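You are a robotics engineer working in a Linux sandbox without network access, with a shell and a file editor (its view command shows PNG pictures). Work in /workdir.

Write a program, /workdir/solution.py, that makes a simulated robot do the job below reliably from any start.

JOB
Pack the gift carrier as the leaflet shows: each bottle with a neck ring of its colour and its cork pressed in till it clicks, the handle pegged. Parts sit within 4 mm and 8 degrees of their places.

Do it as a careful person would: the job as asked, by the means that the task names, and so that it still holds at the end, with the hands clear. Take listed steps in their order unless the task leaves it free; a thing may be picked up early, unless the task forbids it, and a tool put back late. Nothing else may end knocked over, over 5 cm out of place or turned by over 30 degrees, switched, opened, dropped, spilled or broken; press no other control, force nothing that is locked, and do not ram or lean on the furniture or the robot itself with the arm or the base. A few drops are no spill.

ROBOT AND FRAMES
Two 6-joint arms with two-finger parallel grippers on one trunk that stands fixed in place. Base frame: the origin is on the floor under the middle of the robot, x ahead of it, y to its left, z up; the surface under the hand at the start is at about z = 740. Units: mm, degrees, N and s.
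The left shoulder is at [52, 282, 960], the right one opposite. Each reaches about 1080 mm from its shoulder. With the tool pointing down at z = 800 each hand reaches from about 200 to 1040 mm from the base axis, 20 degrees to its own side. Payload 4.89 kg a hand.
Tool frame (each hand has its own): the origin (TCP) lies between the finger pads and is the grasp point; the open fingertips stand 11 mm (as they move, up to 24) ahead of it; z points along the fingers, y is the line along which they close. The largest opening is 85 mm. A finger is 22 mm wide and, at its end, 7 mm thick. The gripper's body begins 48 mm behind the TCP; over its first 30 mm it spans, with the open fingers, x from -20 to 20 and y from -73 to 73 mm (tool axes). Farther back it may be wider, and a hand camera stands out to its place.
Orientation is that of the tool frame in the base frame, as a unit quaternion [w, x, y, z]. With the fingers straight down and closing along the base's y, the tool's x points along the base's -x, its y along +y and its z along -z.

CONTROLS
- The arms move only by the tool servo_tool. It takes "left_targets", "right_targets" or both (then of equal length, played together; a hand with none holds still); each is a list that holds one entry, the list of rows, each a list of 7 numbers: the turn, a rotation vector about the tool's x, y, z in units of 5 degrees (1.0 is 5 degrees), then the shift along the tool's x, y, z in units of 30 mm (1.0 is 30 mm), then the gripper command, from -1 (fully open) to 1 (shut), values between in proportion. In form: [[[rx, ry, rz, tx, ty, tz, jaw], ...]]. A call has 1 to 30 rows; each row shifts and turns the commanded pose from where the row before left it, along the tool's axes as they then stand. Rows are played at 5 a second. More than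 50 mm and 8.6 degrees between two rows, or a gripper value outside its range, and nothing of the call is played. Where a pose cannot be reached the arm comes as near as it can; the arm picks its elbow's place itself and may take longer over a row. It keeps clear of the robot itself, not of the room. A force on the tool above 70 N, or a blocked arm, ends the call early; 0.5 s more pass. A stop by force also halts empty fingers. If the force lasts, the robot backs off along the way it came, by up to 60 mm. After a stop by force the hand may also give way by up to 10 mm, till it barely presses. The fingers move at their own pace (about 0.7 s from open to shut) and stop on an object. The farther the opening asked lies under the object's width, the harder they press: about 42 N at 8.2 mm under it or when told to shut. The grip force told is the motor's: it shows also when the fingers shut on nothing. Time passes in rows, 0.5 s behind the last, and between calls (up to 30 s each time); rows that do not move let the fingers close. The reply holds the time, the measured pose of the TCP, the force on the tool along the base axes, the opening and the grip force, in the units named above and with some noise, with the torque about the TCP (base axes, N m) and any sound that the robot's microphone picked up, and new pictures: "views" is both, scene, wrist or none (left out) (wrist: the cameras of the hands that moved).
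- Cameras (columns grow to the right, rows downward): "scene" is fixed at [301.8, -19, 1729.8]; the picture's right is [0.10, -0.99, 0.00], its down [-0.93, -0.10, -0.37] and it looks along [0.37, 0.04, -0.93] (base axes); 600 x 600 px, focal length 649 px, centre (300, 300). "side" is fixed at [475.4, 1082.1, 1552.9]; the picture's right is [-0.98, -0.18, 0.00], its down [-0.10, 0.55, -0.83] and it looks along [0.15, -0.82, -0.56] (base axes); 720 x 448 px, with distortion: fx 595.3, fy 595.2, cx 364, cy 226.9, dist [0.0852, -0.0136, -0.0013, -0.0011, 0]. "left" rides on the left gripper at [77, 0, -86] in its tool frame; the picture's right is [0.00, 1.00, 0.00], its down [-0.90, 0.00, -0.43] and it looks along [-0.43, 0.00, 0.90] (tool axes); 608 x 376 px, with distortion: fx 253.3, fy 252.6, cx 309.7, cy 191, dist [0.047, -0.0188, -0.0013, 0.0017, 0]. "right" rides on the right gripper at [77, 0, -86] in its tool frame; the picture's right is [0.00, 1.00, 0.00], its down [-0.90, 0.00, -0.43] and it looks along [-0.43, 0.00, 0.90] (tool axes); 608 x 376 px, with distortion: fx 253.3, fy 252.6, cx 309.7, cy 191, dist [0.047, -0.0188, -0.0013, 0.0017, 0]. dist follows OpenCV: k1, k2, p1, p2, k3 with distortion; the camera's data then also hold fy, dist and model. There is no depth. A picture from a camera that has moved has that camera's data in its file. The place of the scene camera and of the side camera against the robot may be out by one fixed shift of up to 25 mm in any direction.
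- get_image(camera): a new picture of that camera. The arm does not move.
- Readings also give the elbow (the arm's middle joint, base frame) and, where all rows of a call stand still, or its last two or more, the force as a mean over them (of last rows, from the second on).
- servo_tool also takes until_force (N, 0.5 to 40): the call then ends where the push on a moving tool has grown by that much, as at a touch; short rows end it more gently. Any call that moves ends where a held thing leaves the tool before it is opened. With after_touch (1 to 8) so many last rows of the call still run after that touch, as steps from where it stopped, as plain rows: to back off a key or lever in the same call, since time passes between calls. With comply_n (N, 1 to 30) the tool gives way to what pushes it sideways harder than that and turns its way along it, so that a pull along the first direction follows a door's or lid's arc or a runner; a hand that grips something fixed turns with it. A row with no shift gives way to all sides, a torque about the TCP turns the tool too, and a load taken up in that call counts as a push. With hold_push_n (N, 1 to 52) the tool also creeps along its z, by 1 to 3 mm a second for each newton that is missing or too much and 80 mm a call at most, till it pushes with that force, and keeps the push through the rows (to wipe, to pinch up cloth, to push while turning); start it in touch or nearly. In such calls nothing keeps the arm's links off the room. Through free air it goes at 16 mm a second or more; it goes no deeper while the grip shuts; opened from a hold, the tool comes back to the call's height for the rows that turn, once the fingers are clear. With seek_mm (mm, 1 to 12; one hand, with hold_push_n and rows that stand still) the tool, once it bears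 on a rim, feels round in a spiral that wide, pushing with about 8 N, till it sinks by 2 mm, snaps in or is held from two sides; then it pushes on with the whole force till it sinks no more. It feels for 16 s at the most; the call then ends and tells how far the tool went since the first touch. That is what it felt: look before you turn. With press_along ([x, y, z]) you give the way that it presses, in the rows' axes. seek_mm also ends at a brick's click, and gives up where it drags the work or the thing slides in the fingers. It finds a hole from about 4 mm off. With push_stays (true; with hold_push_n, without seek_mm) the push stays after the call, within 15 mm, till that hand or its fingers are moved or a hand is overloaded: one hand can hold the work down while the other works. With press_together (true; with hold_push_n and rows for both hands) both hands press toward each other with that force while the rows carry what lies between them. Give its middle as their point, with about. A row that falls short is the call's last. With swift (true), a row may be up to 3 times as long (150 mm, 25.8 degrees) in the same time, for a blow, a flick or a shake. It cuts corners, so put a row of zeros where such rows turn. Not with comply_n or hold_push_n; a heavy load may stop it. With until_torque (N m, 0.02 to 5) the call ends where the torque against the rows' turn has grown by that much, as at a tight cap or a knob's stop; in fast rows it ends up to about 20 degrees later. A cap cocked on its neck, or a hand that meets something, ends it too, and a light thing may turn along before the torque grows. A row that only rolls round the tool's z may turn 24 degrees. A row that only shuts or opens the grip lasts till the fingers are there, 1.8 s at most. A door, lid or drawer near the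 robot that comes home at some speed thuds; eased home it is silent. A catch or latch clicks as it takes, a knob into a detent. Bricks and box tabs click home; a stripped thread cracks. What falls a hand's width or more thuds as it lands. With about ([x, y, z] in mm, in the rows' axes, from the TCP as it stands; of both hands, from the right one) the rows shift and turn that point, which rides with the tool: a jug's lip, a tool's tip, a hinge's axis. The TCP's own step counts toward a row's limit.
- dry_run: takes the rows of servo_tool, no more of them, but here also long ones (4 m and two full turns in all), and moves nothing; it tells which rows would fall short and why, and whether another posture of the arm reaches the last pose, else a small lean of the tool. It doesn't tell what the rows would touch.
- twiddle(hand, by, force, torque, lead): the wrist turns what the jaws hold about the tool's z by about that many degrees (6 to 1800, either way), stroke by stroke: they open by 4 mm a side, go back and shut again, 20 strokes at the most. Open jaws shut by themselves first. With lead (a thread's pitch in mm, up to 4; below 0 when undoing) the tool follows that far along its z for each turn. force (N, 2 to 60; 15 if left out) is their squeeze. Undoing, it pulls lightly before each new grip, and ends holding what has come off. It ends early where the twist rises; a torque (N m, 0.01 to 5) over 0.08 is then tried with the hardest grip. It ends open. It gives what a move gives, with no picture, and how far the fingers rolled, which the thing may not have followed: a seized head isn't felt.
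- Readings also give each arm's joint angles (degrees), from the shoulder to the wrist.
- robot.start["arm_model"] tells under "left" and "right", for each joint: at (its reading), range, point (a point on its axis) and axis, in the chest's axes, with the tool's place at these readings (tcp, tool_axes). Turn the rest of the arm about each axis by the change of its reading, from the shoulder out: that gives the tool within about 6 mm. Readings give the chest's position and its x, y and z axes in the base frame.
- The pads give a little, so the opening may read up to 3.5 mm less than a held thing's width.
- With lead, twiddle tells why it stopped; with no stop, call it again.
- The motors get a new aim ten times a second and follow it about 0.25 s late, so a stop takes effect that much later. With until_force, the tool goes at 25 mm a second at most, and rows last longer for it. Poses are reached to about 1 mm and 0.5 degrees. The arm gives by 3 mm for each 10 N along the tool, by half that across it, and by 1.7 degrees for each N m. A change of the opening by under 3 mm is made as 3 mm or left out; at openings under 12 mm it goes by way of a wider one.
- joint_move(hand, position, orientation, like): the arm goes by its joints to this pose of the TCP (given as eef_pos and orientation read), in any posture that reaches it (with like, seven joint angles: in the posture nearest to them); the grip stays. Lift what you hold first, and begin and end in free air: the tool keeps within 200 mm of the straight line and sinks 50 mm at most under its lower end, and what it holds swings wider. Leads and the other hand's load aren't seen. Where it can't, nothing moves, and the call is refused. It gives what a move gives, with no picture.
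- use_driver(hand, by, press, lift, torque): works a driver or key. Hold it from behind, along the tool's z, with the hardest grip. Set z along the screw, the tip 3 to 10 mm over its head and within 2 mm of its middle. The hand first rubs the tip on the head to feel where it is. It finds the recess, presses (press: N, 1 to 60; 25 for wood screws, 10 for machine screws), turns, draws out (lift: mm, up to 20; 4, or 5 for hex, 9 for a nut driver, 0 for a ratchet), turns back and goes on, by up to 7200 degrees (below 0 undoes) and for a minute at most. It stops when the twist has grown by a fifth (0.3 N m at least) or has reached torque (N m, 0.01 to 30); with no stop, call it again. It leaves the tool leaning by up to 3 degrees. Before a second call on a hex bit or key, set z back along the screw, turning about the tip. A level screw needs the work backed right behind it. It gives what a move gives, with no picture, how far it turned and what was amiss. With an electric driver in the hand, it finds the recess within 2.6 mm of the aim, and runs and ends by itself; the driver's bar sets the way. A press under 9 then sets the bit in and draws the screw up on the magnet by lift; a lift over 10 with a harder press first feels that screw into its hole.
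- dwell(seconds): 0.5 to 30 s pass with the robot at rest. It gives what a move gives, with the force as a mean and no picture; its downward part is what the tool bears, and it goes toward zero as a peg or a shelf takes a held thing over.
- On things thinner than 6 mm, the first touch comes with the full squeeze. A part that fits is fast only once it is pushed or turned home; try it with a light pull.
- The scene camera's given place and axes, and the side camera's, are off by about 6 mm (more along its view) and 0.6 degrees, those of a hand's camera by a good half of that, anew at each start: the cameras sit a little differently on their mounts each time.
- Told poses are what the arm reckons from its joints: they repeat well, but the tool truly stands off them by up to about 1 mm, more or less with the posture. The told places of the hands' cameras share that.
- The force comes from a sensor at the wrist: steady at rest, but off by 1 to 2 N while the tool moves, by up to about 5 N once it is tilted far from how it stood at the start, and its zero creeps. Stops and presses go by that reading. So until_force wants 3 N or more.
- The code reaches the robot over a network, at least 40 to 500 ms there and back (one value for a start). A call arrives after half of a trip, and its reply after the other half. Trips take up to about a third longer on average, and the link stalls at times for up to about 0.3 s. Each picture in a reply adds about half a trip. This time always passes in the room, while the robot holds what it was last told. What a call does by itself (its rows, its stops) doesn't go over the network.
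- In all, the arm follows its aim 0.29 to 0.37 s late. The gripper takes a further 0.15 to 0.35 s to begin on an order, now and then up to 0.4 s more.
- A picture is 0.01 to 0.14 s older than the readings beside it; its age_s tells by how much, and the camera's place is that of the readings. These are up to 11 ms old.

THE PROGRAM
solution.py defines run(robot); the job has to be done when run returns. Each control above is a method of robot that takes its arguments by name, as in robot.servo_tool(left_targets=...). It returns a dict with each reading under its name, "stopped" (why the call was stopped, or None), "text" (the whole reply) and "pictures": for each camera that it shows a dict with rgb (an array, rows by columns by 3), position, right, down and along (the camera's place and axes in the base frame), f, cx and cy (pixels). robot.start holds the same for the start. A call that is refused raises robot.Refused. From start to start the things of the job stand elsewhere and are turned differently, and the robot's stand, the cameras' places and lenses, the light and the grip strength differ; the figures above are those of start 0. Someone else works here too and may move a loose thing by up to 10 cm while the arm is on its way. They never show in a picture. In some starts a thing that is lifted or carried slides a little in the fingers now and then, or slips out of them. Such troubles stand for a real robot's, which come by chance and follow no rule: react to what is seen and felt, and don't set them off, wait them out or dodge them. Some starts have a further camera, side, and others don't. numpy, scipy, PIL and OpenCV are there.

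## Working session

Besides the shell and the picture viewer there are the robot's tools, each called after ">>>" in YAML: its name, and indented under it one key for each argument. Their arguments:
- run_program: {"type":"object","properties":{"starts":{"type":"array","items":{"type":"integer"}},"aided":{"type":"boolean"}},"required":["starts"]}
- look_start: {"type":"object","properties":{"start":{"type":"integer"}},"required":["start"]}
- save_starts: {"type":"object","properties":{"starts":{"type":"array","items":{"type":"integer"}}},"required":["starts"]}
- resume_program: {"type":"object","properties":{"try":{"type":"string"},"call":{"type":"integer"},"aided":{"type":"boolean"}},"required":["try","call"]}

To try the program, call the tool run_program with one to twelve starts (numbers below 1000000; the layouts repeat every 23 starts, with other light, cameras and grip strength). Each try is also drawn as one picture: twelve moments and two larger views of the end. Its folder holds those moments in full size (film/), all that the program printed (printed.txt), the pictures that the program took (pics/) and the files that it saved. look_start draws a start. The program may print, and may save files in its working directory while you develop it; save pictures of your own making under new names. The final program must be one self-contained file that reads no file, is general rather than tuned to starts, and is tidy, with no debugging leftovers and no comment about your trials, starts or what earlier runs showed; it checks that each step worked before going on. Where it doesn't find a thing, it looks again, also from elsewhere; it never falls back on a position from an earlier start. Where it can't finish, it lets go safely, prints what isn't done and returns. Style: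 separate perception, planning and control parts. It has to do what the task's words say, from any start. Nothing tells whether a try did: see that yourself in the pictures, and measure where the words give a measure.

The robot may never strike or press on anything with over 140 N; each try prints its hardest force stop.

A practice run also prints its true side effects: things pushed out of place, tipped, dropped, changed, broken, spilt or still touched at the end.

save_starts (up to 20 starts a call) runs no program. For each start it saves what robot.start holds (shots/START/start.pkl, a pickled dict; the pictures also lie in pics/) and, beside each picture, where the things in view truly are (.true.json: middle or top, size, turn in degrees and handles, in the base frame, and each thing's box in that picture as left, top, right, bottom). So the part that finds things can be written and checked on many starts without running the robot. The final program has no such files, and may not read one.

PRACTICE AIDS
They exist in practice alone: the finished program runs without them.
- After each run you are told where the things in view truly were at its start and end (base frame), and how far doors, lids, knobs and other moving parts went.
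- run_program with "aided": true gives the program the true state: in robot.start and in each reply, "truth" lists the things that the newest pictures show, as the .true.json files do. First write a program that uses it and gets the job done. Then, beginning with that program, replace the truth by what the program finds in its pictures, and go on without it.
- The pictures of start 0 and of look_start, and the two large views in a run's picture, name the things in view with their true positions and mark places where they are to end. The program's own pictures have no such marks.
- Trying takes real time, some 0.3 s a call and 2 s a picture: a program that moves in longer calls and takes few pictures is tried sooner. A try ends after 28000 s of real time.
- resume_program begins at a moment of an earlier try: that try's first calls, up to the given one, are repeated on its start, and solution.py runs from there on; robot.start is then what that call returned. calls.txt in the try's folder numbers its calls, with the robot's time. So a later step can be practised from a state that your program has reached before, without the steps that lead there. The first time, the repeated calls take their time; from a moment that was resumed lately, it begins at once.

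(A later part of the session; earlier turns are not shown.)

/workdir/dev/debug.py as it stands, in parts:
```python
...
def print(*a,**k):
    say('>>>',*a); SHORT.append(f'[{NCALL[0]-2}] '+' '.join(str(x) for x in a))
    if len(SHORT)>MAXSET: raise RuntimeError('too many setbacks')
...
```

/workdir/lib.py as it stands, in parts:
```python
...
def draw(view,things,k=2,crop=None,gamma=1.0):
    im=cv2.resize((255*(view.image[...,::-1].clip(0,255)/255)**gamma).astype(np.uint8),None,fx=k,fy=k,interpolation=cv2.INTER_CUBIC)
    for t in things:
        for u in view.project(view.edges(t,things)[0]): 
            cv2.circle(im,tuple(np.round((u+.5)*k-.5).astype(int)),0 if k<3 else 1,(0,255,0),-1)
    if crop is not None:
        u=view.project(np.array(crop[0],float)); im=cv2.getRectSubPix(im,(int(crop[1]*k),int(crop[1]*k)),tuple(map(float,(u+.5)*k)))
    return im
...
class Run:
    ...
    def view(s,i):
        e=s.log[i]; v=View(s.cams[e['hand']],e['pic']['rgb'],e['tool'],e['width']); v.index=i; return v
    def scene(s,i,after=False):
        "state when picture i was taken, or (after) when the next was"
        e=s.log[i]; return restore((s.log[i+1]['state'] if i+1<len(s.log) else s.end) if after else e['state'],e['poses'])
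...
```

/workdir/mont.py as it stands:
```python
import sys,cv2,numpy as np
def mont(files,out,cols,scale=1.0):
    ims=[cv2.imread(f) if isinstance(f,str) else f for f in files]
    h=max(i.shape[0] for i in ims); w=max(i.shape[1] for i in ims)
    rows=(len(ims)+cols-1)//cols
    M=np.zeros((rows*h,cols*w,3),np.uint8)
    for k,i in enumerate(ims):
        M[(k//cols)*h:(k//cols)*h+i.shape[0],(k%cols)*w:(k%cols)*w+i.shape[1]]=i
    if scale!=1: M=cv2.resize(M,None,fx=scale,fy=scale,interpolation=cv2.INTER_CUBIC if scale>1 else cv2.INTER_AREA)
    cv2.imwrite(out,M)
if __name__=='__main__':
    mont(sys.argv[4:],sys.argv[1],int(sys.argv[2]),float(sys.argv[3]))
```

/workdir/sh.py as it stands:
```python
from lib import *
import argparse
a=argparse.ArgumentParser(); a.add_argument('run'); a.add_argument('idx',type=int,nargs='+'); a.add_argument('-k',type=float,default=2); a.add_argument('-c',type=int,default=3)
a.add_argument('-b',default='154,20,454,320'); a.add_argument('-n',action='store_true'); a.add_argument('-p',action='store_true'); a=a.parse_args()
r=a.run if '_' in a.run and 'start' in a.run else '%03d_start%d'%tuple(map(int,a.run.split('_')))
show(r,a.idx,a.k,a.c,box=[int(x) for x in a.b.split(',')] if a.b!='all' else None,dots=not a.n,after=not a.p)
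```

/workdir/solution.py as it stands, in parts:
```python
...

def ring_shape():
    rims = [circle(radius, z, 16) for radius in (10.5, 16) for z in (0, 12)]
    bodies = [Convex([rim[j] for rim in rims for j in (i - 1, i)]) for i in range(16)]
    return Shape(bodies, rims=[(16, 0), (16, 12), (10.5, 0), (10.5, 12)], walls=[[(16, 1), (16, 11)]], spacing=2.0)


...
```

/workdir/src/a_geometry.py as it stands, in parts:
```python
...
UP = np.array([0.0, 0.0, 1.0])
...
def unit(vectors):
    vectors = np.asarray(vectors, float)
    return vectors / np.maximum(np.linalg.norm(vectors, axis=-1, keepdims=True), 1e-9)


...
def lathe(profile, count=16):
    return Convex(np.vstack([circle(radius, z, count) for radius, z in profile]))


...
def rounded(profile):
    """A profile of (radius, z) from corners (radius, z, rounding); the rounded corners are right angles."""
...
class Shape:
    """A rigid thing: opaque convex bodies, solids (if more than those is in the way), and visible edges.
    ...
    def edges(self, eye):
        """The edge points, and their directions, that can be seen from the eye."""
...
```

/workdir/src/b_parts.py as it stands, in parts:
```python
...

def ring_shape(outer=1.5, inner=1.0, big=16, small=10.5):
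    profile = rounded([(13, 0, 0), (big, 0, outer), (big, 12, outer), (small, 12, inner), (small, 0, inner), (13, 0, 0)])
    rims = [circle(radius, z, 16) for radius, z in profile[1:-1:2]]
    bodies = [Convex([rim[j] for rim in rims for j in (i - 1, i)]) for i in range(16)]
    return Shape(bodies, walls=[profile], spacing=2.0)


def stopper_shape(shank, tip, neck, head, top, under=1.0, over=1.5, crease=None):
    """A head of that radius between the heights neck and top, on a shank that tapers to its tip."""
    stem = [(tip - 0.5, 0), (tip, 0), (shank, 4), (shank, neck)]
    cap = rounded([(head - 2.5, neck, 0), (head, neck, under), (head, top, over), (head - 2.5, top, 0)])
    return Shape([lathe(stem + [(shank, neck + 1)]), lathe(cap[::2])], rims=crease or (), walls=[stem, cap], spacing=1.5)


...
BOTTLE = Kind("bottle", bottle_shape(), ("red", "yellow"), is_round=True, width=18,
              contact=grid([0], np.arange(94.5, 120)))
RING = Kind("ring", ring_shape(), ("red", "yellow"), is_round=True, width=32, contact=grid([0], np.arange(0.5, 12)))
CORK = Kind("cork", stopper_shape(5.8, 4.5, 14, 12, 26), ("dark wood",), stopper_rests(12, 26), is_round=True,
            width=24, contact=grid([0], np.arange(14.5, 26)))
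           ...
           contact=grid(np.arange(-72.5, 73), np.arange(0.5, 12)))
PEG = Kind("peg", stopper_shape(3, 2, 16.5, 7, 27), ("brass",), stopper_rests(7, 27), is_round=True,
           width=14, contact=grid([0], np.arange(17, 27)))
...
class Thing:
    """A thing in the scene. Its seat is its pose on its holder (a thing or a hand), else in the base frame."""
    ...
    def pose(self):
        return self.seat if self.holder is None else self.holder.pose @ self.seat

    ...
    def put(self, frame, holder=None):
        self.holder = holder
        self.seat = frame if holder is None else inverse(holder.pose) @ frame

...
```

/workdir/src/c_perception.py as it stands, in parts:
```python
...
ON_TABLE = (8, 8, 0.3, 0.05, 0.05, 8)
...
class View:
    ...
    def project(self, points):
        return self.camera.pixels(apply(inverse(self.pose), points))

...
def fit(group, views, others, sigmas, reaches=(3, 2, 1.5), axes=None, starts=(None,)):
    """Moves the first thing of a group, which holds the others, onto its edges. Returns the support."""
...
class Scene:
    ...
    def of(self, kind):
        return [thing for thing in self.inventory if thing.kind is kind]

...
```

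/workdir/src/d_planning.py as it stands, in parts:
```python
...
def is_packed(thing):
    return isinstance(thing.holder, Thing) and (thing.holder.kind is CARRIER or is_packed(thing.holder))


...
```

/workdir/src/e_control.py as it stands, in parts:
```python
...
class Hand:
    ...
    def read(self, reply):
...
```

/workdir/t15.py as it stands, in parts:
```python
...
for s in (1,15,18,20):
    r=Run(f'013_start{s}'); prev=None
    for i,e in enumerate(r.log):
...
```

```bash
cd /workdir && export OMP_NUM_THREADS=1 OPENBLAS_NUM_THREADS=1 && python3 - <<'E'
p='src/b_parts.py'; s=open(p).read()
s=s.replace('''def ring_shape(outer=1.5, inner=1.0, big=16, small=10.5):
    profile = rounded([(13, 0, 0), (big, 0, outer), (big, 12, outer), (small, 12, inner), (small, 0, inner), (13, 0, 0)])''','''def ring_shape():
    profile = rounded([(13, 0, 0), (16, 0, 2), (16, 12, 2), (10.3, 12, 1), (10.3, 0, 1), (13, 0, 0)])''')
s=s.replace('''def stopper_shape(shank, tip, neck, head, top, under=1.0, over=1.5, crease=None):''','''def stopper_shape(shank, tip, neck, head, top, edge):''')
s=s.replace('''(head, neck, under), (head, top, over)''','''(head, neck, edge), (head, top, edge)''').replace('rims=crease or (), ','')
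s=s.replace('stopper_shape(5.8, 4.5, 14, 12, 26)','stopper_shape(5.8, 4.5, 14, 12, 26, 2.1)').replace('stopper_shape(3, 2, 16.5, 7, 27)','stopper_shape(3, 2, 16.5, 7, 27, 1.0)')
open(p,'w').write(s)
E
cat > t17.py <<'E'
from lib import *
o=[]
for n,I in (('013_start18',(25,26,27)),('013_start1',(25,26,27)),('013_start15',(35,36,37))):
  r=Run(n)
  for i in I:
    v=r.view(i); sc=r.scene(i,True); U=[u for u in r.log[i]['truth'] if 'bottle' in u['name'] and 'carrier' not in u['name']]
    u=min(U,key=lambda u:np.linalg.norm(np.array(u['centre'][:2])-v.tool[:2,3])); t=Thing(BOTTLE,'red',pose(np.array(u['centre'])-(0,0,60)))
    d=np.linalg.norm(t.middle-v.pose[:3,3]); w=int(130*253/d)
    o.append(cv2.resize(draw(v,[t],6,(t.middle+(0,0,12),w),gamma=.7),(620,620),interpolation=cv2.INTER_AREA)); print(u)
mont(o,'v/a.png',3)
E
python3 t17.py | head -3; cat t8.py
```

```text
{'name': 'small sloe gin bottle', 'centre': [1002.0, 479.0, 800.0], 'size': [42.0, 42.0, 120.0], 'yaw': -12.0, 'tilt': 0, 'foot_top_z': [740.0, 860.0]}
{'name': 'small sloe gin bottle', 'centre': [1002.0, 479.0, 800.0], 'size': [42.0, 42.0, 120.0], 'yaw': -12.0, 'tilt': 0, 'foot_top_z': [740.0, 860.0]}
{'name': 'small sloe gin bottle', 'centre': [799.0, 201.0, 995.0], 'size': [42.0, 42.0, 120.0], 'yaw': -76.0, 'tilt': 0, 'foot_top_z': [934.0, 1055.0]}
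from lib import *
from multiprocessing import Pool
cv2.setNumThreads(1)
def path(s): return sorted(glob.glob(f'runs/0*_start{s}/truth.pkl'))[-1][:-10] if s not in(5,) else 'runs/007_start5'
def dump(sc): return [(t.kind.name,t.colour,None if t.seat is None else t.seat,None if t.holder is None else sc.inventory.index(t.holder)) for t in sc.inventory]
def load(s):
    sc=Scene()
    for t,(k,c,seat,h) in zip(sc.inventory,pickle.load(open(f'scenes/{s}.pkl','rb'))): t.seat=seat; t.holder=None if h is None else sc.inventory[h]
    sc.table=box((380,1250),(-650,750),(0,2000))
    return sc
def run(s):
    vs,cams=mkviews([v for v in pickle.load(open(path(s)+'/views.pkl','rb')) if v['tag']=='survey'])
    T=pickle.load(open(path(s)+'/truth.pkl','rb')) or []
    t0=time.time(); sc=Scene(); sc.first_survey(vs); m=sc.tell_dividers_apart(vs) if sc.rack.is_found else 0
    out=f'{s:2d} {time.time()-t0:.0f}s miss {[str(t) for t in sc.missing]} div {m:.2f} {"near" if sc.of(LOWER_DIVIDER)[0].middle[0]<sc.of(UPPER_DIVIDER)[0].middle[0] else "FAR"}'
    out+=' fing '+' '.join('%.2f'%support([finger_sighting(v,0) for v in vs if v.camera is c],np.zeros(6)) for c in cams.values())
    if T:
        e=[min(np.linalg.norm(np.array(u['centre'][:2])-t.middle[:2]) for t in sc.things) for u in T]; out+=f' err max {max(e):.1f} {T[int(np.argmax(e))]["name"][-8:]}'
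    out+=' |'
    for k,_ in INVENTORY:
        A=[(agreement(sc.group(t),vs,sc.things),t) for t in sc.of(k) if t.is_found]
        if A: out+=f' {k.name[:3]} {min(a[0][0] for a in A):.2f}/{min(a[0][1] for a in A):.0f}'+''.join('' if t.pose[2,2]>.9 else 'L' if t.pose[2,2]>-.5 else 'U' for a,t in A)
    out+=' E %.2f %.2f'%tuple(fit([t],vs,sc.things,ON_TABLE,(1.5,)) for t in (sc.carrier,sc.of(LEAFLET)[0]) if t.is_found) if sc.of(LEAFLET)[0].is_found else ''
    os.makedirs('scenes',exist_ok=True); pickle.dump(dump(sc),open(f'scenes/{s}.pkl','wb'))
    cv2.imwrite(f'scenes/{s}.png',np.hstack([draw(vs[i],sc.things,1) for i in (2,len(vs)//2-1,len(vs)//2+2)]))
    return out
if __name__=='__main__':
    with Pool(2) as p:
        for o in p.imap(run,[int(a) for a in sys.argv[1:]] or range(23)): print(o,flush=True)
```

View /workdir/v/a.png

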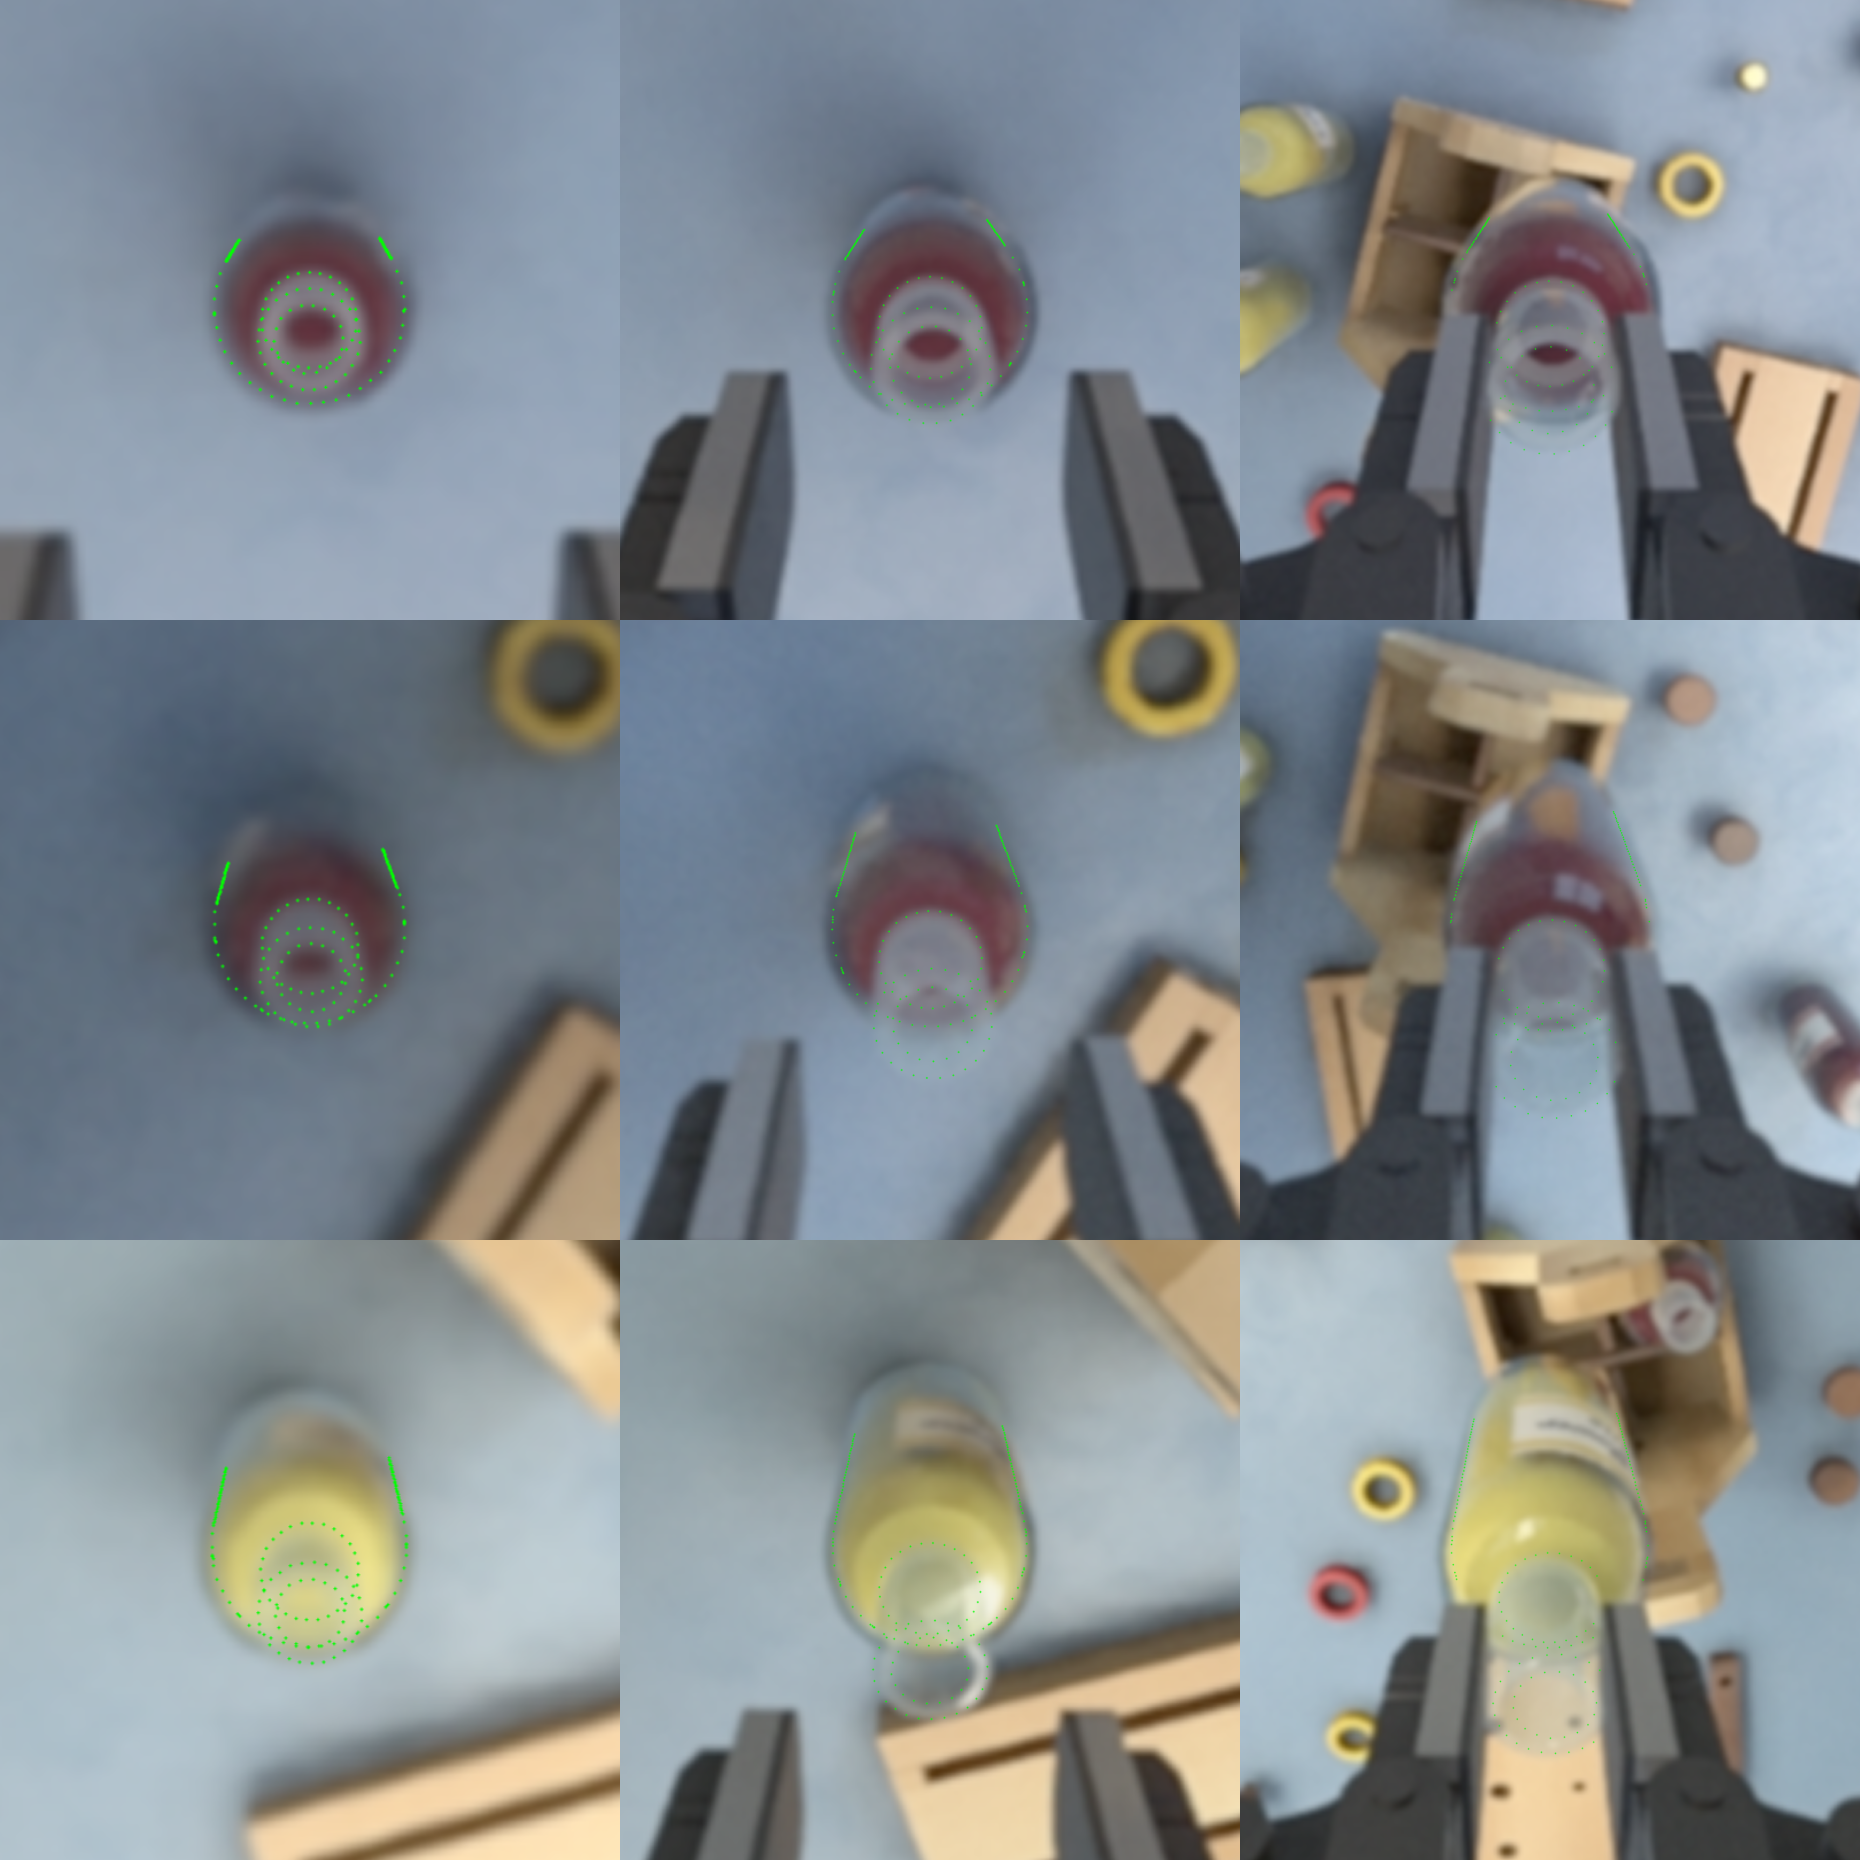

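```bash
cd /workdir && export OMP_NUM_THREADS=1 OPENBLAS_NUM_THREADS=1 && cat > t18.py <<'E'
from lib import *
from multiprocessing import Pool
cv2.setNumThreads(1)
D=[]
for s in (1,15,18,20):
    r=Run(f'013_start{s}')
    for i in range(25,45):
        e=r.log[i]; v=r.view(i); sc=r.scene(i)
        U=[u for u in e['truth'] or [] if 'bottle' in u['name'] and 'carrier' not in u['name']]
        held=[t for t in sc.of(BOTTLE) if isinstance(t.holder,FakeHand)]
        t=held[0] if held else min(sc.of(BOTTLE),key=lambda t:np.linalg.norm(t.pose[:2,3]-v.tool[:2,3]))
        u=min(U,key=lambda u:np.linalg.norm(u['centre']-t.middle)) if U else None
        if u and np.linalg.norm(u['centre']-t.middle)<10 and not is_packed(t): D.append((v,sc,t,np.array(u['centre']),bool(held),np.linalg.norm(t.middle-v.pose[:3,3])))
drink = [(19.4, 5), (19.4, 68), (19.1, 73), (18.2, 77.5), (16.5, 81.5), (14, 85)]
def glass(z0,R=21,top=90.4): return [(R-2,0),(R,2),(R,z0)]+[(9.2+(R-9.2)*np.cos(a),z0+(top-z0)*np.sin(a)) for a in np.radians([15,30,45,60,75,90])]
solids=BOTTLE.shape.solids
def mk(walls,rims): return Shape([lathe(drink)],rims=rims,walls=walls,solids=solids,spacing=2.0)
M=[(8.9,120),(6,120)]; N=[(9.2,90.4)]; neck=[(9,92),(9,119)]
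VAR={'old':mk([drink],N+M),'rims':mk([],N+M),'neckbase':mk([],N),'nb+neck':mk([neck],N),'rims+neck':mk([neck],N+M)}
for z0 in (70,74,78):
  for R in (20.5,21):
    VAR[f'glass{z0},{R}']=mk([glass(z0,R)],[]); VAR[f'all{z0},{R}']=mk([glass(z0,R),neck],N+M)
def test(name):
    shape=VAR[name]; shape.middle=np.array([0,0,60.]); BOTTLE.shape=shape; out=f'{name:14s}'; R={}
    rng=np.random.default_rng(0)
    for v,sc,t,c,held,d in D:
        for k in range(2):
            t.put(pose(c-(0,0,60)+np.append(rng.normal(0,1.5,2),0)))
            e=fit([t],[v],sc.things,ON_TABLE,(5,3,2,1.5)); err=t.middle-c
            ax=unit(v.tool[:3,0]*(1,1,0)); R.setdefault((t.colour,'held' if held else 'near' if d<230 else 'far'),[]).append((err@ax,err@np.cross(UP,ax),e))
    for k in sorted(R): a=np.array(R[k]); out+=f' | {k[0][0]}{k[1]} {a[:,0].mean():+.1f}±{a[:,0].std():.1f} y{a[:,1].std():.1f} e{a[:,2].mean():.2f}'
    return out
if __name__=='__main__':
  print(len(D))
  with Pool(2) as p:
    for o in p.imap(test,VAR): print(o,flush=True)
E
python3 t18.py
```

```text
61
old            | rfar -1.8±1.6 y0.8 e0.50 | rheld -0.1±1.4 y1.4 e0.38 | rnear -0.2±1.2 y0.7 e0.37 | yfar -0.4±0.6 y0.5 e0.55 | yheld +0.2±1.4 y1.2 e0.40 | ynear +0.0±1.4 y0.6 e0.50
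rims           | rfar -0.2±0.9 y0.5 e0.52 | rheld -0.3±1.4 y1.4 e0.34 | rnear +0.4±1.2 y1.2 e0.39 | yfar -0.8±1.1 y1.1 e0.35 | yheld -0.1±1.3 y1.7 e0.28 | ynear +0.5±1.8 y1.1 e0.29
neckbase       | rfar -0.4±1.1 y1.4 e0.51 | rheld -0.1±1.5 y1.4 e0.46 | rnear +0.0±0.4 y0.8 e0.53 | yfar -1.2±1.0 y1.7 e0.45 | yheld -0.1±1.5 y1.4 e0.35 | ynear -0.1±1.3 y0.4 e0.42
nb+neck        | rfar -0.1±1.2 y1.4 e0.62 | rheld -0.1±1.4 y1.5 e0.45 | rnear +0.1±0.7 y1.4 e0.46 | yfar -0.3±1.4 y1.5 e0.54 | yheld -0.2±1.5 y1.5 e0.35 | ynear -0.1±1.7 y1.1 e0.41
rims+neck      | rfar -0.3±0.8 y0.9 e0.56 | rheld -0.2±1.4 y1.4 e0.34 | rnear +0.3±1.0 y1.2 e0.39 | yfar -0.3±0.7 y1.1 e0.45 | yheld -0.1±1.3 y1.7 e0.29 | ynear +0.5±1.8 y1.1 e0.36
glass70,20.5   | rfar -2.5±1.5 y0.9 e0.50 | rheld +0.0±1.8 y1.2 e0.50 | rnear -0.6±1.1 y1.5 e0.38 | yfar -1.4±2.3 y1.1 e0.59 | yheld +0.1±1.5 y1.0 e0.58 | ynear -0.2±1.6 y0.8 e0.51
all70,20.5     | rfar -0.7±1.5 y0.6 e0.45 | rheld -0.1±1.5 y1.3 e0.38 | rnear +0.2±0.7 y1.4 e0.37 | yfar -1.6±1.1 y0.9 e0.46 | yheld +0.1±1.3 y1.2 e0.39 | ynear +0.1±1.1 y0.7 e0.40
glass70,21     | rfar -1.7±2.4 y0.9 e0.44 | rheld -0.3±2.2 y1.1 e0.52 | rnear -0.1±1.3 y1.2 e0.45 | yfar -2.6±2.3 y1.3 e0.56 | yheld -0.1±1.7 y1.2 e0.54 | ynear -0.6±1.6 y0.9 e0.50
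all70,21       | rfar -0.4±1.3 y0.8 e0.45 | rheld -0.2±1.6 y1.3 e0.41 | rnear -0.2±0.5 y1.2 e0.42 | yfar -1.8±1.4 y1.2 e0.43 | yheld -0.2±1.5 y1.3 e0.40 | ynear -0.1±1.5 y0.8 e0.39
glass74,20.5   | rfar -2.4±1.9 y0.8 e0.47 | rheld -0.3±1.8 y1.2 e0.52 | rnear -0.3±1.1 y1.5 e0.44 | yfar -2.1±2.2 y0.9 e0.60 | yheld +0.3±1.5 y1.1 e0.57 | ynear -0.2±1.9 y0.8 e0.51
all74,20.5     | rfar -0.5±1.6 y0.5 e0.46 | rheld -0.2±1.4 y1.2 e0.38 | rnear +0.0±0.6 y1.3 e0.42 | yfar -1.8±1.0 y0.8 e0.45 | yheld +0.1±1.4 y1.2 e0.39 | ynear +0.1±1.5 y0.8 e0.40
glass74,21     | rfar -1.7±2.2 y1.4 e0.41 | rheld -0.5±2.1 y1.1 e0.53 | rnear +0.0±0.6 y0.9 e0.45 | yfar -2.9±2.2 y1.2 e0.58 | yheld -0.1±1.8 y1.3 e0.55 | ynear -0.3±1.7 y1.1 e0.48
all74,21       | rfar -0.5±1.4 y0.7 e0.43 | rheld -0.4±1.5 y1.3 e0.42 | rnear +0.1±0.5 y1.1 e0.41 | yfar -1.9±1.5 y1.2 e0.43 | yheld -0.2±1.5 y1.3 e0.40 | ynear -0.1±1.4 y0.8 e0.41
glass78,20.5   | rfar -2.1±2.3 y0.8 e0.46 | rheld -0.2±1.8 y1.2 e0.51 | rnear -0.4±1.6 y1.3 e0.46 | yfar -2.5±2.5 y0.9 e0.62 | yheld -0.0±1.5 y1.2 e0.55 | ynear -0.4±1.7 y0.9 e0.54
all78,20.5     | rfar -0.8±1.7 y0.7 e0.43 | rheld -0.2±1.5 y1.2 e0.40 | rnear +0.2±0.8 y1.2 e0.42 | yfar -1.8±1.0 y0.8 e0.45 | yheld -0.0±1.4 y1.2 e0.39 | ynear +0.2±1.5 y0.9 e0.40
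glass78,21     | rfar -2.2±2.7 y1.4 e0.41 | rheld -0.4±2.2 y1.1 e0.51 | rnear -0.4±2.0 y0.9 e0.39 | yfar -3.4±2.2 y1.1 e0.57 | yheld -0.7±1.8 y1.3 e0.55 | ynear -0.3±1.7 y1.2 e0.46
all78,21       | rfar -0.7±1.7 y0.8 e0.40 | rheld -0.4±1.5 y1.3 e0.41 | rnear +0.1±0.6 y1.0 e0.38 | yfar -2.0±1.7 y1.3 e0.44 | yheld -0.3±1.5 y1.3 e0.39 | ynear +0.0±1.5 y0.9 e0.37
```

```bash
cd /workdir && export OMP_NUM_THREADS=1 OPENBLAS_NUM_THREADS=1 && cat > t19.py <<'E'
from t18 import *
def grads(v,mode):
    if not hasattr(v,'G'): v.G={}
    if mode not in v.G:
        im=v.image
        if mode=='hp': im=im-cv2.GaussianBlur(im,(0,0),2.0)*0.8
        v.G[mode]=[cv2.Sobel(im,-1,*d,ksize=3)/8 for d in ((1,0),(0,1))]
    return v.G[mode]
def scan(v,t,others,offs,mode,sat):
    P,Dr=v.edges(t,others); u=v.project(P); al=unit(v.project(P+.5*Dr)-u); n=al[:,::-1]*(-1,1)
    w=np.linalg.norm(v.project(P+Dr)-u,axis=1); w=w/w.sum()
    px=v.project(P[None]+offs[:,None]).astype(np.float32)
    gx,gy=(cv2.remap(g,px,None,cv2.INTER_LINEAR) for g in grads(v,mode))
    a=np.linalg.norm(gx*n[:,:1]+gy*n[:,1:],axis=2); b=np.linalg.norm(gx*al[:,:1]+gy*al[:,1:],axis=2)
    s=(a-b).clip(0); return (s/(s+sat))@w
offs=np.array([(x,y,0) for x in np.arange(-6,6.1,.4) for y in np.arange(-6,6.1,.4)])
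def test2(a):
    name,mode,sat=a; shape=VAR[name]; shape.middle=np.array([0,0,60.]); BOTTLE.shape=shape; out=f'{name:11s}{mode}{sat}'; R={}
    for v,sc,t,c,held,d in D:
        t.put(pose(c-(0,0,60))); s=scan(v,t,sc.things,offs,mode,sat); err=offs[np.argmax(s)]
        ax=unit(v.tool[:3,0]*(1,1,0)); R.setdefault((t.colour,'held' if held else 'near' if d<230 else 'far'),[]).append((err@ax,err@np.cross(UP,ax),s.max()))
    for k in sorted(R): a=np.array(R[k]); out+=f' | {k[0][0]}{k[1]} {a[:,0].mean():+.1f}±{a[:,0].std():.1f} y{a[:,1].std():.1f}'
    return out
if __name__=='__main__':
  with Pool(2) as p:
    for o in p.imap(test2,[(n,m,s) for n in ('old','rims','nb+neck','rims+neck','glass74,21','all70,21','all74,21','all74,20.5') for m,s in (('pl',8),('hp',4),('hp',12))]): print(o,flush=True)
E
python3 t19.py
```

```text
old        pl8 | rfar -0.9±1.5 y0.5 | rheld +0.3±0.6 y1.2 | rnear -0.1±0.4 y1.1 | yfar +0.0±1.1 y0.3 | yheld -0.2±1.1 y0.9 | ynear -0.6±0.4 y0.4
old        hp4 | rfar -1.9±1.3 y0.9 | rheld +1.1±1.2 y0.9 | rnear -0.6±1.7 y1.6 | yfar -1.2±1.8 y0.4 | yheld -0.2±1.1 y0.7 | ynear -0.5±0.3 y0.3
old        hp12 | rfar -1.8±1.4 y0.5 | rheld +1.2±1.1 y1.1 | rnear -0.7±1.6 y1.6 | yfar -1.2±1.8 y0.4 | yheld -0.8±1.3 y0.7 | ynear -0.6±0.3 y0.2
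rims       pl8 | rfar +0.9±0.6 y1.5 | rheld +0.4±0.4 y0.8 | rnear +0.1±0.4 y0.8 | yfar +0.8±1.0 y0.4 | yheld +0.3±0.7 y1.0 | ynear -0.2±0.4 y0.5
rims       hp4 | rfar +0.7±0.7 y1.5 | rheld +0.5±0.4 y0.8 | rnear +0.0±0.4 y0.8 | yfar +0.7±1.1 y0.5 | yheld +0.2±0.7 y1.0 | ynear -0.2±0.5 y0.5
rims       hp12 | rfar +0.5±0.6 y1.5 | rheld +0.5±0.5 y0.7 | rnear +0.1±0.4 y0.8 | yfar +0.7±1.1 y0.5 | yheld +0.2±0.7 y1.0 | ynear +0.8±2.6 y0.5
nb+neck    pl8 | rfar +0.1±1.2 y2.6 | rheld +0.6±0.5 y0.8 | rnear +1.4±1.5 y2.0 | yfar +0.5±0.9 y0.4 | yheld -0.9±2.3 y1.3 | ynear -0.5±2.5 y1.2
nb+neck    hp4 | rfar +1.0±2.6 y1.7 | rheld +0.6±0.5 y0.9 | rnear +1.0±1.4 y1.9 | yfar -0.5±1.8 y0.5 | yheld -1.3±2.2 y1.9 | ynear +0.2±1.7 y0.3
nb+neck    hp12 | rfar +0.6±1.3 y2.5 | rheld +0.7±0.4 y0.9 | rnear +1.9±2.5 y1.8 | yfar -0.3±1.9 y0.6 | yheld -0.6±1.9 y2.2 | ynear -0.1±1.7 y0.6
rims+neck  pl8 | rfar +0.9±0.6 y1.5 | rheld +0.5±0.4 y0.8 | rnear +0.7±1.4 y0.7 | yfar +0.8±0.9 y0.4 | yheld +0.3±0.6 y1.1 | ynear -0.0±0.4 y0.5
rims+neck  hp4 | rfar +0.8±0.7 y1.6 | rheld +0.5±0.4 y0.9 | rnear +0.1±0.4 y0.7 | yfar +0.7±1.1 y0.4 | yheld +0.1±1.0 y1.3 | ynear +1.0±1.7 y0.4
rims+neck  hp12 | rfar +0.5±0.7 y1.6 | rheld +0.5±0.4 y0.9 | rnear +0.2±0.4 y0.7 | yfar +0.7±1.1 y0.5 | yheld +0.2±0.7 y1.5 | ynear +1.1±1.8 y0.5
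glass74,21 pl8 | rfar -2.9±2.3 y0.8 | rheld +0.0±0.9 y0.7 | rnear -1.8±2.6 y1.3 | yfar -2.4±1.8 y0.8 | yheld -2.8±2.5 y0.6 | ynear -2.1±2.1 y0.6
glass74,21 hp4 | rfar -2.3±2.1 y1.1 | rheld -0.0±0.8 y0.5 | rnear -0.1±0.4 y0.7 | yfar -2.6±1.5 y1.0 | yheld -2.7±2.5 y0.8 | ynear -2.4±2.1 y0.5
glass74,21 hp12 | rfar -3.1±3.0 y0.6 | rheld -0.0±0.8 y0.5 | rnear -0.1±0.4 y0.7 | yfar -3.2±1.9 y0.8 | yheld -2.9±2.5 y0.7 | ynear -2.8±2.5 y0.3
all70,21   pl8 | rfar -1.3±1.1 y0.7 | rheld +0.3±0.3 y0.7 | rnear -0.0±0.4 y0.8 | yfar -0.6±1.2 y0.5 | yheld -0.6±1.4 y1.0 | ynear -0.9±1.3 y0.7
all70,21   hp4 | rfar -1.3±1.9 y0.5 | rheld +0.4±0.3 y0.7 | rnear -0.1±0.5 y0.7 | yfar -1.5±1.9 y0.5 | yheld -0.8±1.6 y0.9 | ynear -0.2±0.4 y0.7
all70,21   hp12 | rfar -0.1±0.7 y0.5 | rheld +0.4±0.3 y0.7 | rnear -0.1±0.4 y0.7 | yfar -1.1±1.6 y1.0 | yheld -0.7±1.9 y0.7 | ynear -1.0±1.2 y0.7
all74,21   pl8 | rfar -0.9±1.2 y0.7 | rheld +0.4±0.3 y0.7 | rnear +0.1±0.4 y0.8 | yfar -0.4±1.2 y0.5 | yheld -0.6±1.6 y0.9 | ynear -0.8±0.6 y0.6
all74,21   hp4 | rfar -0.8±1.9 y0.5 | rheld +0.4±0.4 y0.6 | rnear -0.0±0.2 y0.7 | yfar -1.0±1.6 y0.9 | yheld -0.4±1.7 y0.7 | ynear -0.1±0.6 y0.6
all74,21   hp12 | rfar +0.1±0.8 y0.5 | rheld +0.5±0.3 y0.7 | rnear -0.0±0.2 y0.7 | yfar -1.1±1.6 y1.0 | yheld -0.7±1.8 y0.7 | ynear -0.6±1.2 y0.5
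all74,20.5 pl8 | rfar -0.9±1.2 y0.7 | rheld +0.5±0.3 y0.7 | rnear +0.1±0.5 y0.8 | yfar -0.3±1.1 y0.4 | yheld +0.2±0.6 y1.1 | ynear -0.6±1.5 y0.4
all74,20.5 hp4 | rfar -0.9±1.8 y0.6 | rheld +0.7±0.5 y0.8 | rnear +0.0±0.3 y0.7 | yfar -1.5±1.0 y0.4 | yheld -0.5±1.4 y1.0 | ynear +0.2±0.9 y0.8
all74,20.5 hp12 | rfar -0.1±0.7 y0.5 | rheld +0.8±0.4 y0.8 | rnear +0.0±0.4 y0.7 | yfar -1.6±1.0 y0.5 | yheld -1.1±1.6 y1.1 | ynear -0.5±1.2 y0.7
```

```bash
cd /workdir && for s in 1 18 20 15; do echo == $s; grep -n -B4 -A9 "left the tool.*|" runs/013_start$s/log.txt | cut -c1-150 | head -34; done; ls runs | tr '\n' ' '
```

```text
== 1
144-    v56 ring ok [-0.4 -0.7 -0.1 -0.   0.   0.2] e0.53 m1.20 ERR[-0.9 -0.9 -0.4] tilt 0/0.0
145-    feel 242 free [ 0.1 -0.7  0.2] F [-0.4 -0.3  0.6] M [ 40 -60 -10]
146-    open 0 30.8 grip 42.4 F [-0.5 -0.3  0.6]
147-  LEAVE [758.1  91.1 837.7] on yellow bottle call 244
148:      ! 246 stopped in row 11 (left hand): the held thing left the tool; the commanded pose is now the measured one | heard: thud ['stopped', 'tex
149->>> Setback: the left hand was stopped on its way: stopped in row 11 (left hand): the held thing left the tool; the commanded pose is now the meas
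150->>> Setback: the yellow ring has slipped out of the fingers.
151-TAKE yellow ring [580.3 -25.8 739.9] call 256 t628 left c2.1 +0/75>+0/-121 tip [0.  0.  1.5]
152-    v60 ring ok [ 0.3  0.1 -0.  -0.  -0.   0.1] e0.65 m1.28 ERR[-0.4  0.3 -0.1] tilt 0/0.0
153-    v61 ring ok [-0.2 -0.9 -0.1 -0.   0.   0.2] e0.55 m1.22 ERR[-0.7 -0.6 -0.2] tilt 0/0.0
154-    feel 263 free [0.4 0.  0.2] F [-0.8 -0.1  0.8] M [   0 -120  -20]
155-    open 0 32.1 grip 42.7 F [-0.6  0.1  1. ]
156-  LEAVE [758.1  91.1 837.7] on yellow bottle call 265
157-    v62 hand SLID [-4.1  0.1  5.8 -0.  -1.5 -0. ] e0.20 alt 0.52 [-4.   5.9 -1.5] w 32.1 F [-0.9 -0.4  0.7] ERR[-1.7 -3.2 -6.2] tilt 0/1.3
== 18
212-    v76 cork ok [-0.2 -0.3 -0.1 -0.   0.   0.4] e0.52 m1.12 ERR[ 0.2  0.1 -0.2] tilt 0/0.0
213-    feel 326 free [-0.7  0.4 -0.1] F [0.4 0.6 0.5] M [-90  60   0]
214-    open 0 23.5 grip 37.1 F [0.4 0.5 0.5]
215-  LEAVE [848.  250.8 854.3] on red bottle call 328
216:      ! 329 stopped in row 7 (left hand): the held thing left the tool; the commanded pose is now the measured one | heard: thud ['stopped', 'text
217->>> Setback: the left hand was stopped on its way: stopped in row 7 (left hand): the held thing left the tool; the commanded pose is now the measu
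218->>> Setback: the cork has slipped out of the fingers.
219-TAKE cork [530.9 -81.9 752. ] call 340 t907 left c4.6 +50/114>-40/-76 tip [-0.   0.  12.5]
220-    v80 cork ok [-1.6  0.4 -0.  -0.  -0.  -7.1] e0.22 m0.86 ERR[ 3.1 -6.6  2. ] tilt 64/90.0
221-    v81 cork ok [-0.3  6.8 -0.   0.   0.  99.9] e0.15 m0.95 ERR[2.8 0.2 2. ] tilt 64/90.0
222->>> Setback: the cork has moved.
223-TAKE cork [535.4 -57.  752. ] call 345 t925 left c4.0 +60/-153>-30/-76 tip [ 0.   0.  12.5]
224-    v82 cork ok [-0.2 -0.   0.  -0.   0.  -1.4] e0.28 m0.95 ERR[2.6 0.2 2. ] tilt 64/90.0
225-    v83 cork ok [ -7.8  -3.5   1.  -41.8  79.7   3.7] e0.23 m1.08 ERR[-5.2 -3.3  3. ] tilt 64/0.0
== 20
== 15
274-    v92 handle bar ok [-1.6 -0.7 -0.1  0.  -0.   0. ] e0.79 m1.43 ERR[-0.9 -0.9 -0.2] tilt 0/0.0
275-    feel 409 free [-0.4 -0.3  0.7] F [ 1.4 -0.3  0. ] M [ 60 190  40]
276-    open 0 16.0 grip 41.5 F [ 1.4 -0.1  0. ]
277-  LEAVE [823.2 124.  892.8] on carrier call 411
278:      ! 412 stopped in row 7 (left hand): the held thing left the tool; the commanded pose is now the measured one |  ['stopped', 'text', 'time_s'
279->>> Setback: the left hand was stopped on its way: stopped in row 7 (left hand): the held thing left the tool; the commanded pose is now the measu
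280->>> Setback: the handle bar has slipped out of the fingers.
281-TAKE handle bar [ 525.8 -254.9  740.1] call 422 t1035 left c5.3 -0/-118>+0/-81 tip [-73.5   0.    1.5]
282-    v96 handle bar ok [ 0.1  0.4 -0.1  0.  -0.  -0.1] e0.92 m1.44 ERR[-0.1  0.4  0.1] tilt 0/0.0
283-    v97 handle bar ok [-0.9 -0.8 -0.1 -0.   0.   0.1] e0.84 m1.45 ERR[-0.9 -0.4 -0. ] tilt 0/0.0
284-    feel 430 free [-0.3  0.1 -0.3] F [ 1.3 -0.2  0. ] M [ 20 170  40]
285-    open 0 16.0 grip 41.6 F [ 1.3 -0.1  0.1]
286:      ! 432 stopped in row 5 (left hand): the held thing left the tool; the commanded pose is now the measured one |  ['stopped', 'text', 'time_s'
287->>> Setback: the left hand was stopped on its way: stopped in row 5 (left hand): the held thing left the tool; the commanded pose is now the measu
288->>> Setback: the handle bar has slipped out of the fingers.
289-TAKE handle bar [ 525.5 -254.5  740.1] call 440 t1090 left c5.3 -0/-118>+0/-81 tip [-73.5   0.    1.5]
290-    v101 handle bar ok [ 0.2  0.3 -0.1  0.  -0.   0.2] e0.88 m1.44 ERR[-0.3  0.8  0. ] tilt 0/0.0
291-    v102 handle bar ok [-0.9 -0.7 -0.1 -0.   0.  -0.1] e0.83 m1.45 ERR[-1.1  0.1 -0.1] tilt 0/0.0
292-    feel 448 free [-0.2 -0.  -0.5] F [0.8 0.1 0.4] M [-20 130  30]
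293-    open 0 16.0 grip 41.7 F [1.  0.3 0.2]
294-  LEAVE [823.2 124.  892.8] on carrier call 450
295:      ! 452 stopped in row 9 (left hand): the held thing left the tool; the commanded pose is now the measured one |  ['stopped', 'text', 'time_s'
296->>> Setback: the left hand was stopped on its way: stopped in row 9 (left hand): the held thing left the tool; the commanded pose is now the measu
003_start0 004_start0 005_start0 006_start0 007_start0 007_start2 007_start3 007_start4 007_start5 007_start7 008_start5 009_start1 009_start13 009_start14 009_start15 009_start17 009_start18 009_start19 009_start20 010_start10 010_start11 010_start12 010_start16 010_start21 010_start22 010_start6 010_start8 010_start9 011_start1 011_start20 012_start1 012_start20 013_start1 013_start15 013_start18 013_start20 
```

```bash
cd /workdir && sed -n '240,248p' runs/013_start1/calls.txt | cut -c1-250; sed -n '326,331p' runs/013_start18/calls.txt | cut -c1-250; sed -n '409,414p' runs/013_start15/calls.txt | cut -c1-250; sed -n 140,143p runs/013_start1/log.txt; sed -n 209,211p runs/013_start18/log.txt; export OMP_NUM_THREADS=1; python3 sh.py 13_18 80 81 82 83 -k 5 -c 4 -b 260,110,360,250 -n
```

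```text
240 585.4 s servo_tool
241 586.5 s servo_tool
242 589.0 s servo_tool
243 591.0 s servo_tool
244 592.8 s servo_tool
245 595.1 s servo_tool
246 597.8 s servo_tool
247 603.0 s servo_tool
248 607.9 s servo_tool
326 860.6 s servo_tool
327 862.3 s servo_tool
328 864.3 s servo_tool
329 866.8 s servo_tool
330 873.9 s servo_tool
331 879.0 s servo_tool
409 1005.7 s servo_tool
410 1007.3 s servo_tool
411 1009.1 s servo_tool
412 1011.1 s servo_tool
413 1012.2 s servo_tool
414 1019.0 s servo_tool
    v54 bottle ok [-0.   0.4 -0.   0.  -0.   0. ] e0.24  ERR[-2.   4.2  0.2] tilt 0/0.1
    v54 ring ok [-0.3 -0.4  0.   0.  -0.   0. ] e0.44  ERR[-0.5  1.9 -0.3] tilt 0/0.1
TAKE yellow ring [547.5 -49.  739.7] call 233 t565 left c2.8 +0/76>+0/-121 tip [0. 0. 3.]
    v55 ring ok [ 0.  -0.2 -0.  -0.  -0.   0.1] e0.68 m1.31 ERR[-0.5 -0.2 -0.4] tilt 0/0.0
    v74 cork ok [-0.1  0.3 -0.   0.   0.1 -0. ] e0.12  
TAKE cork [668.2  13.6 739.9] call 318 t840 left c1.7 +0/-165>+0/-61 tip [ 0.   0.  12.5]
    v75 cork ok [ 0.2 -0.2 -0.  -0.   0.  -0. ] e0.76 m1.26 ERR[ 0.4  0.4 -0.1] tilt 0/0.0
```

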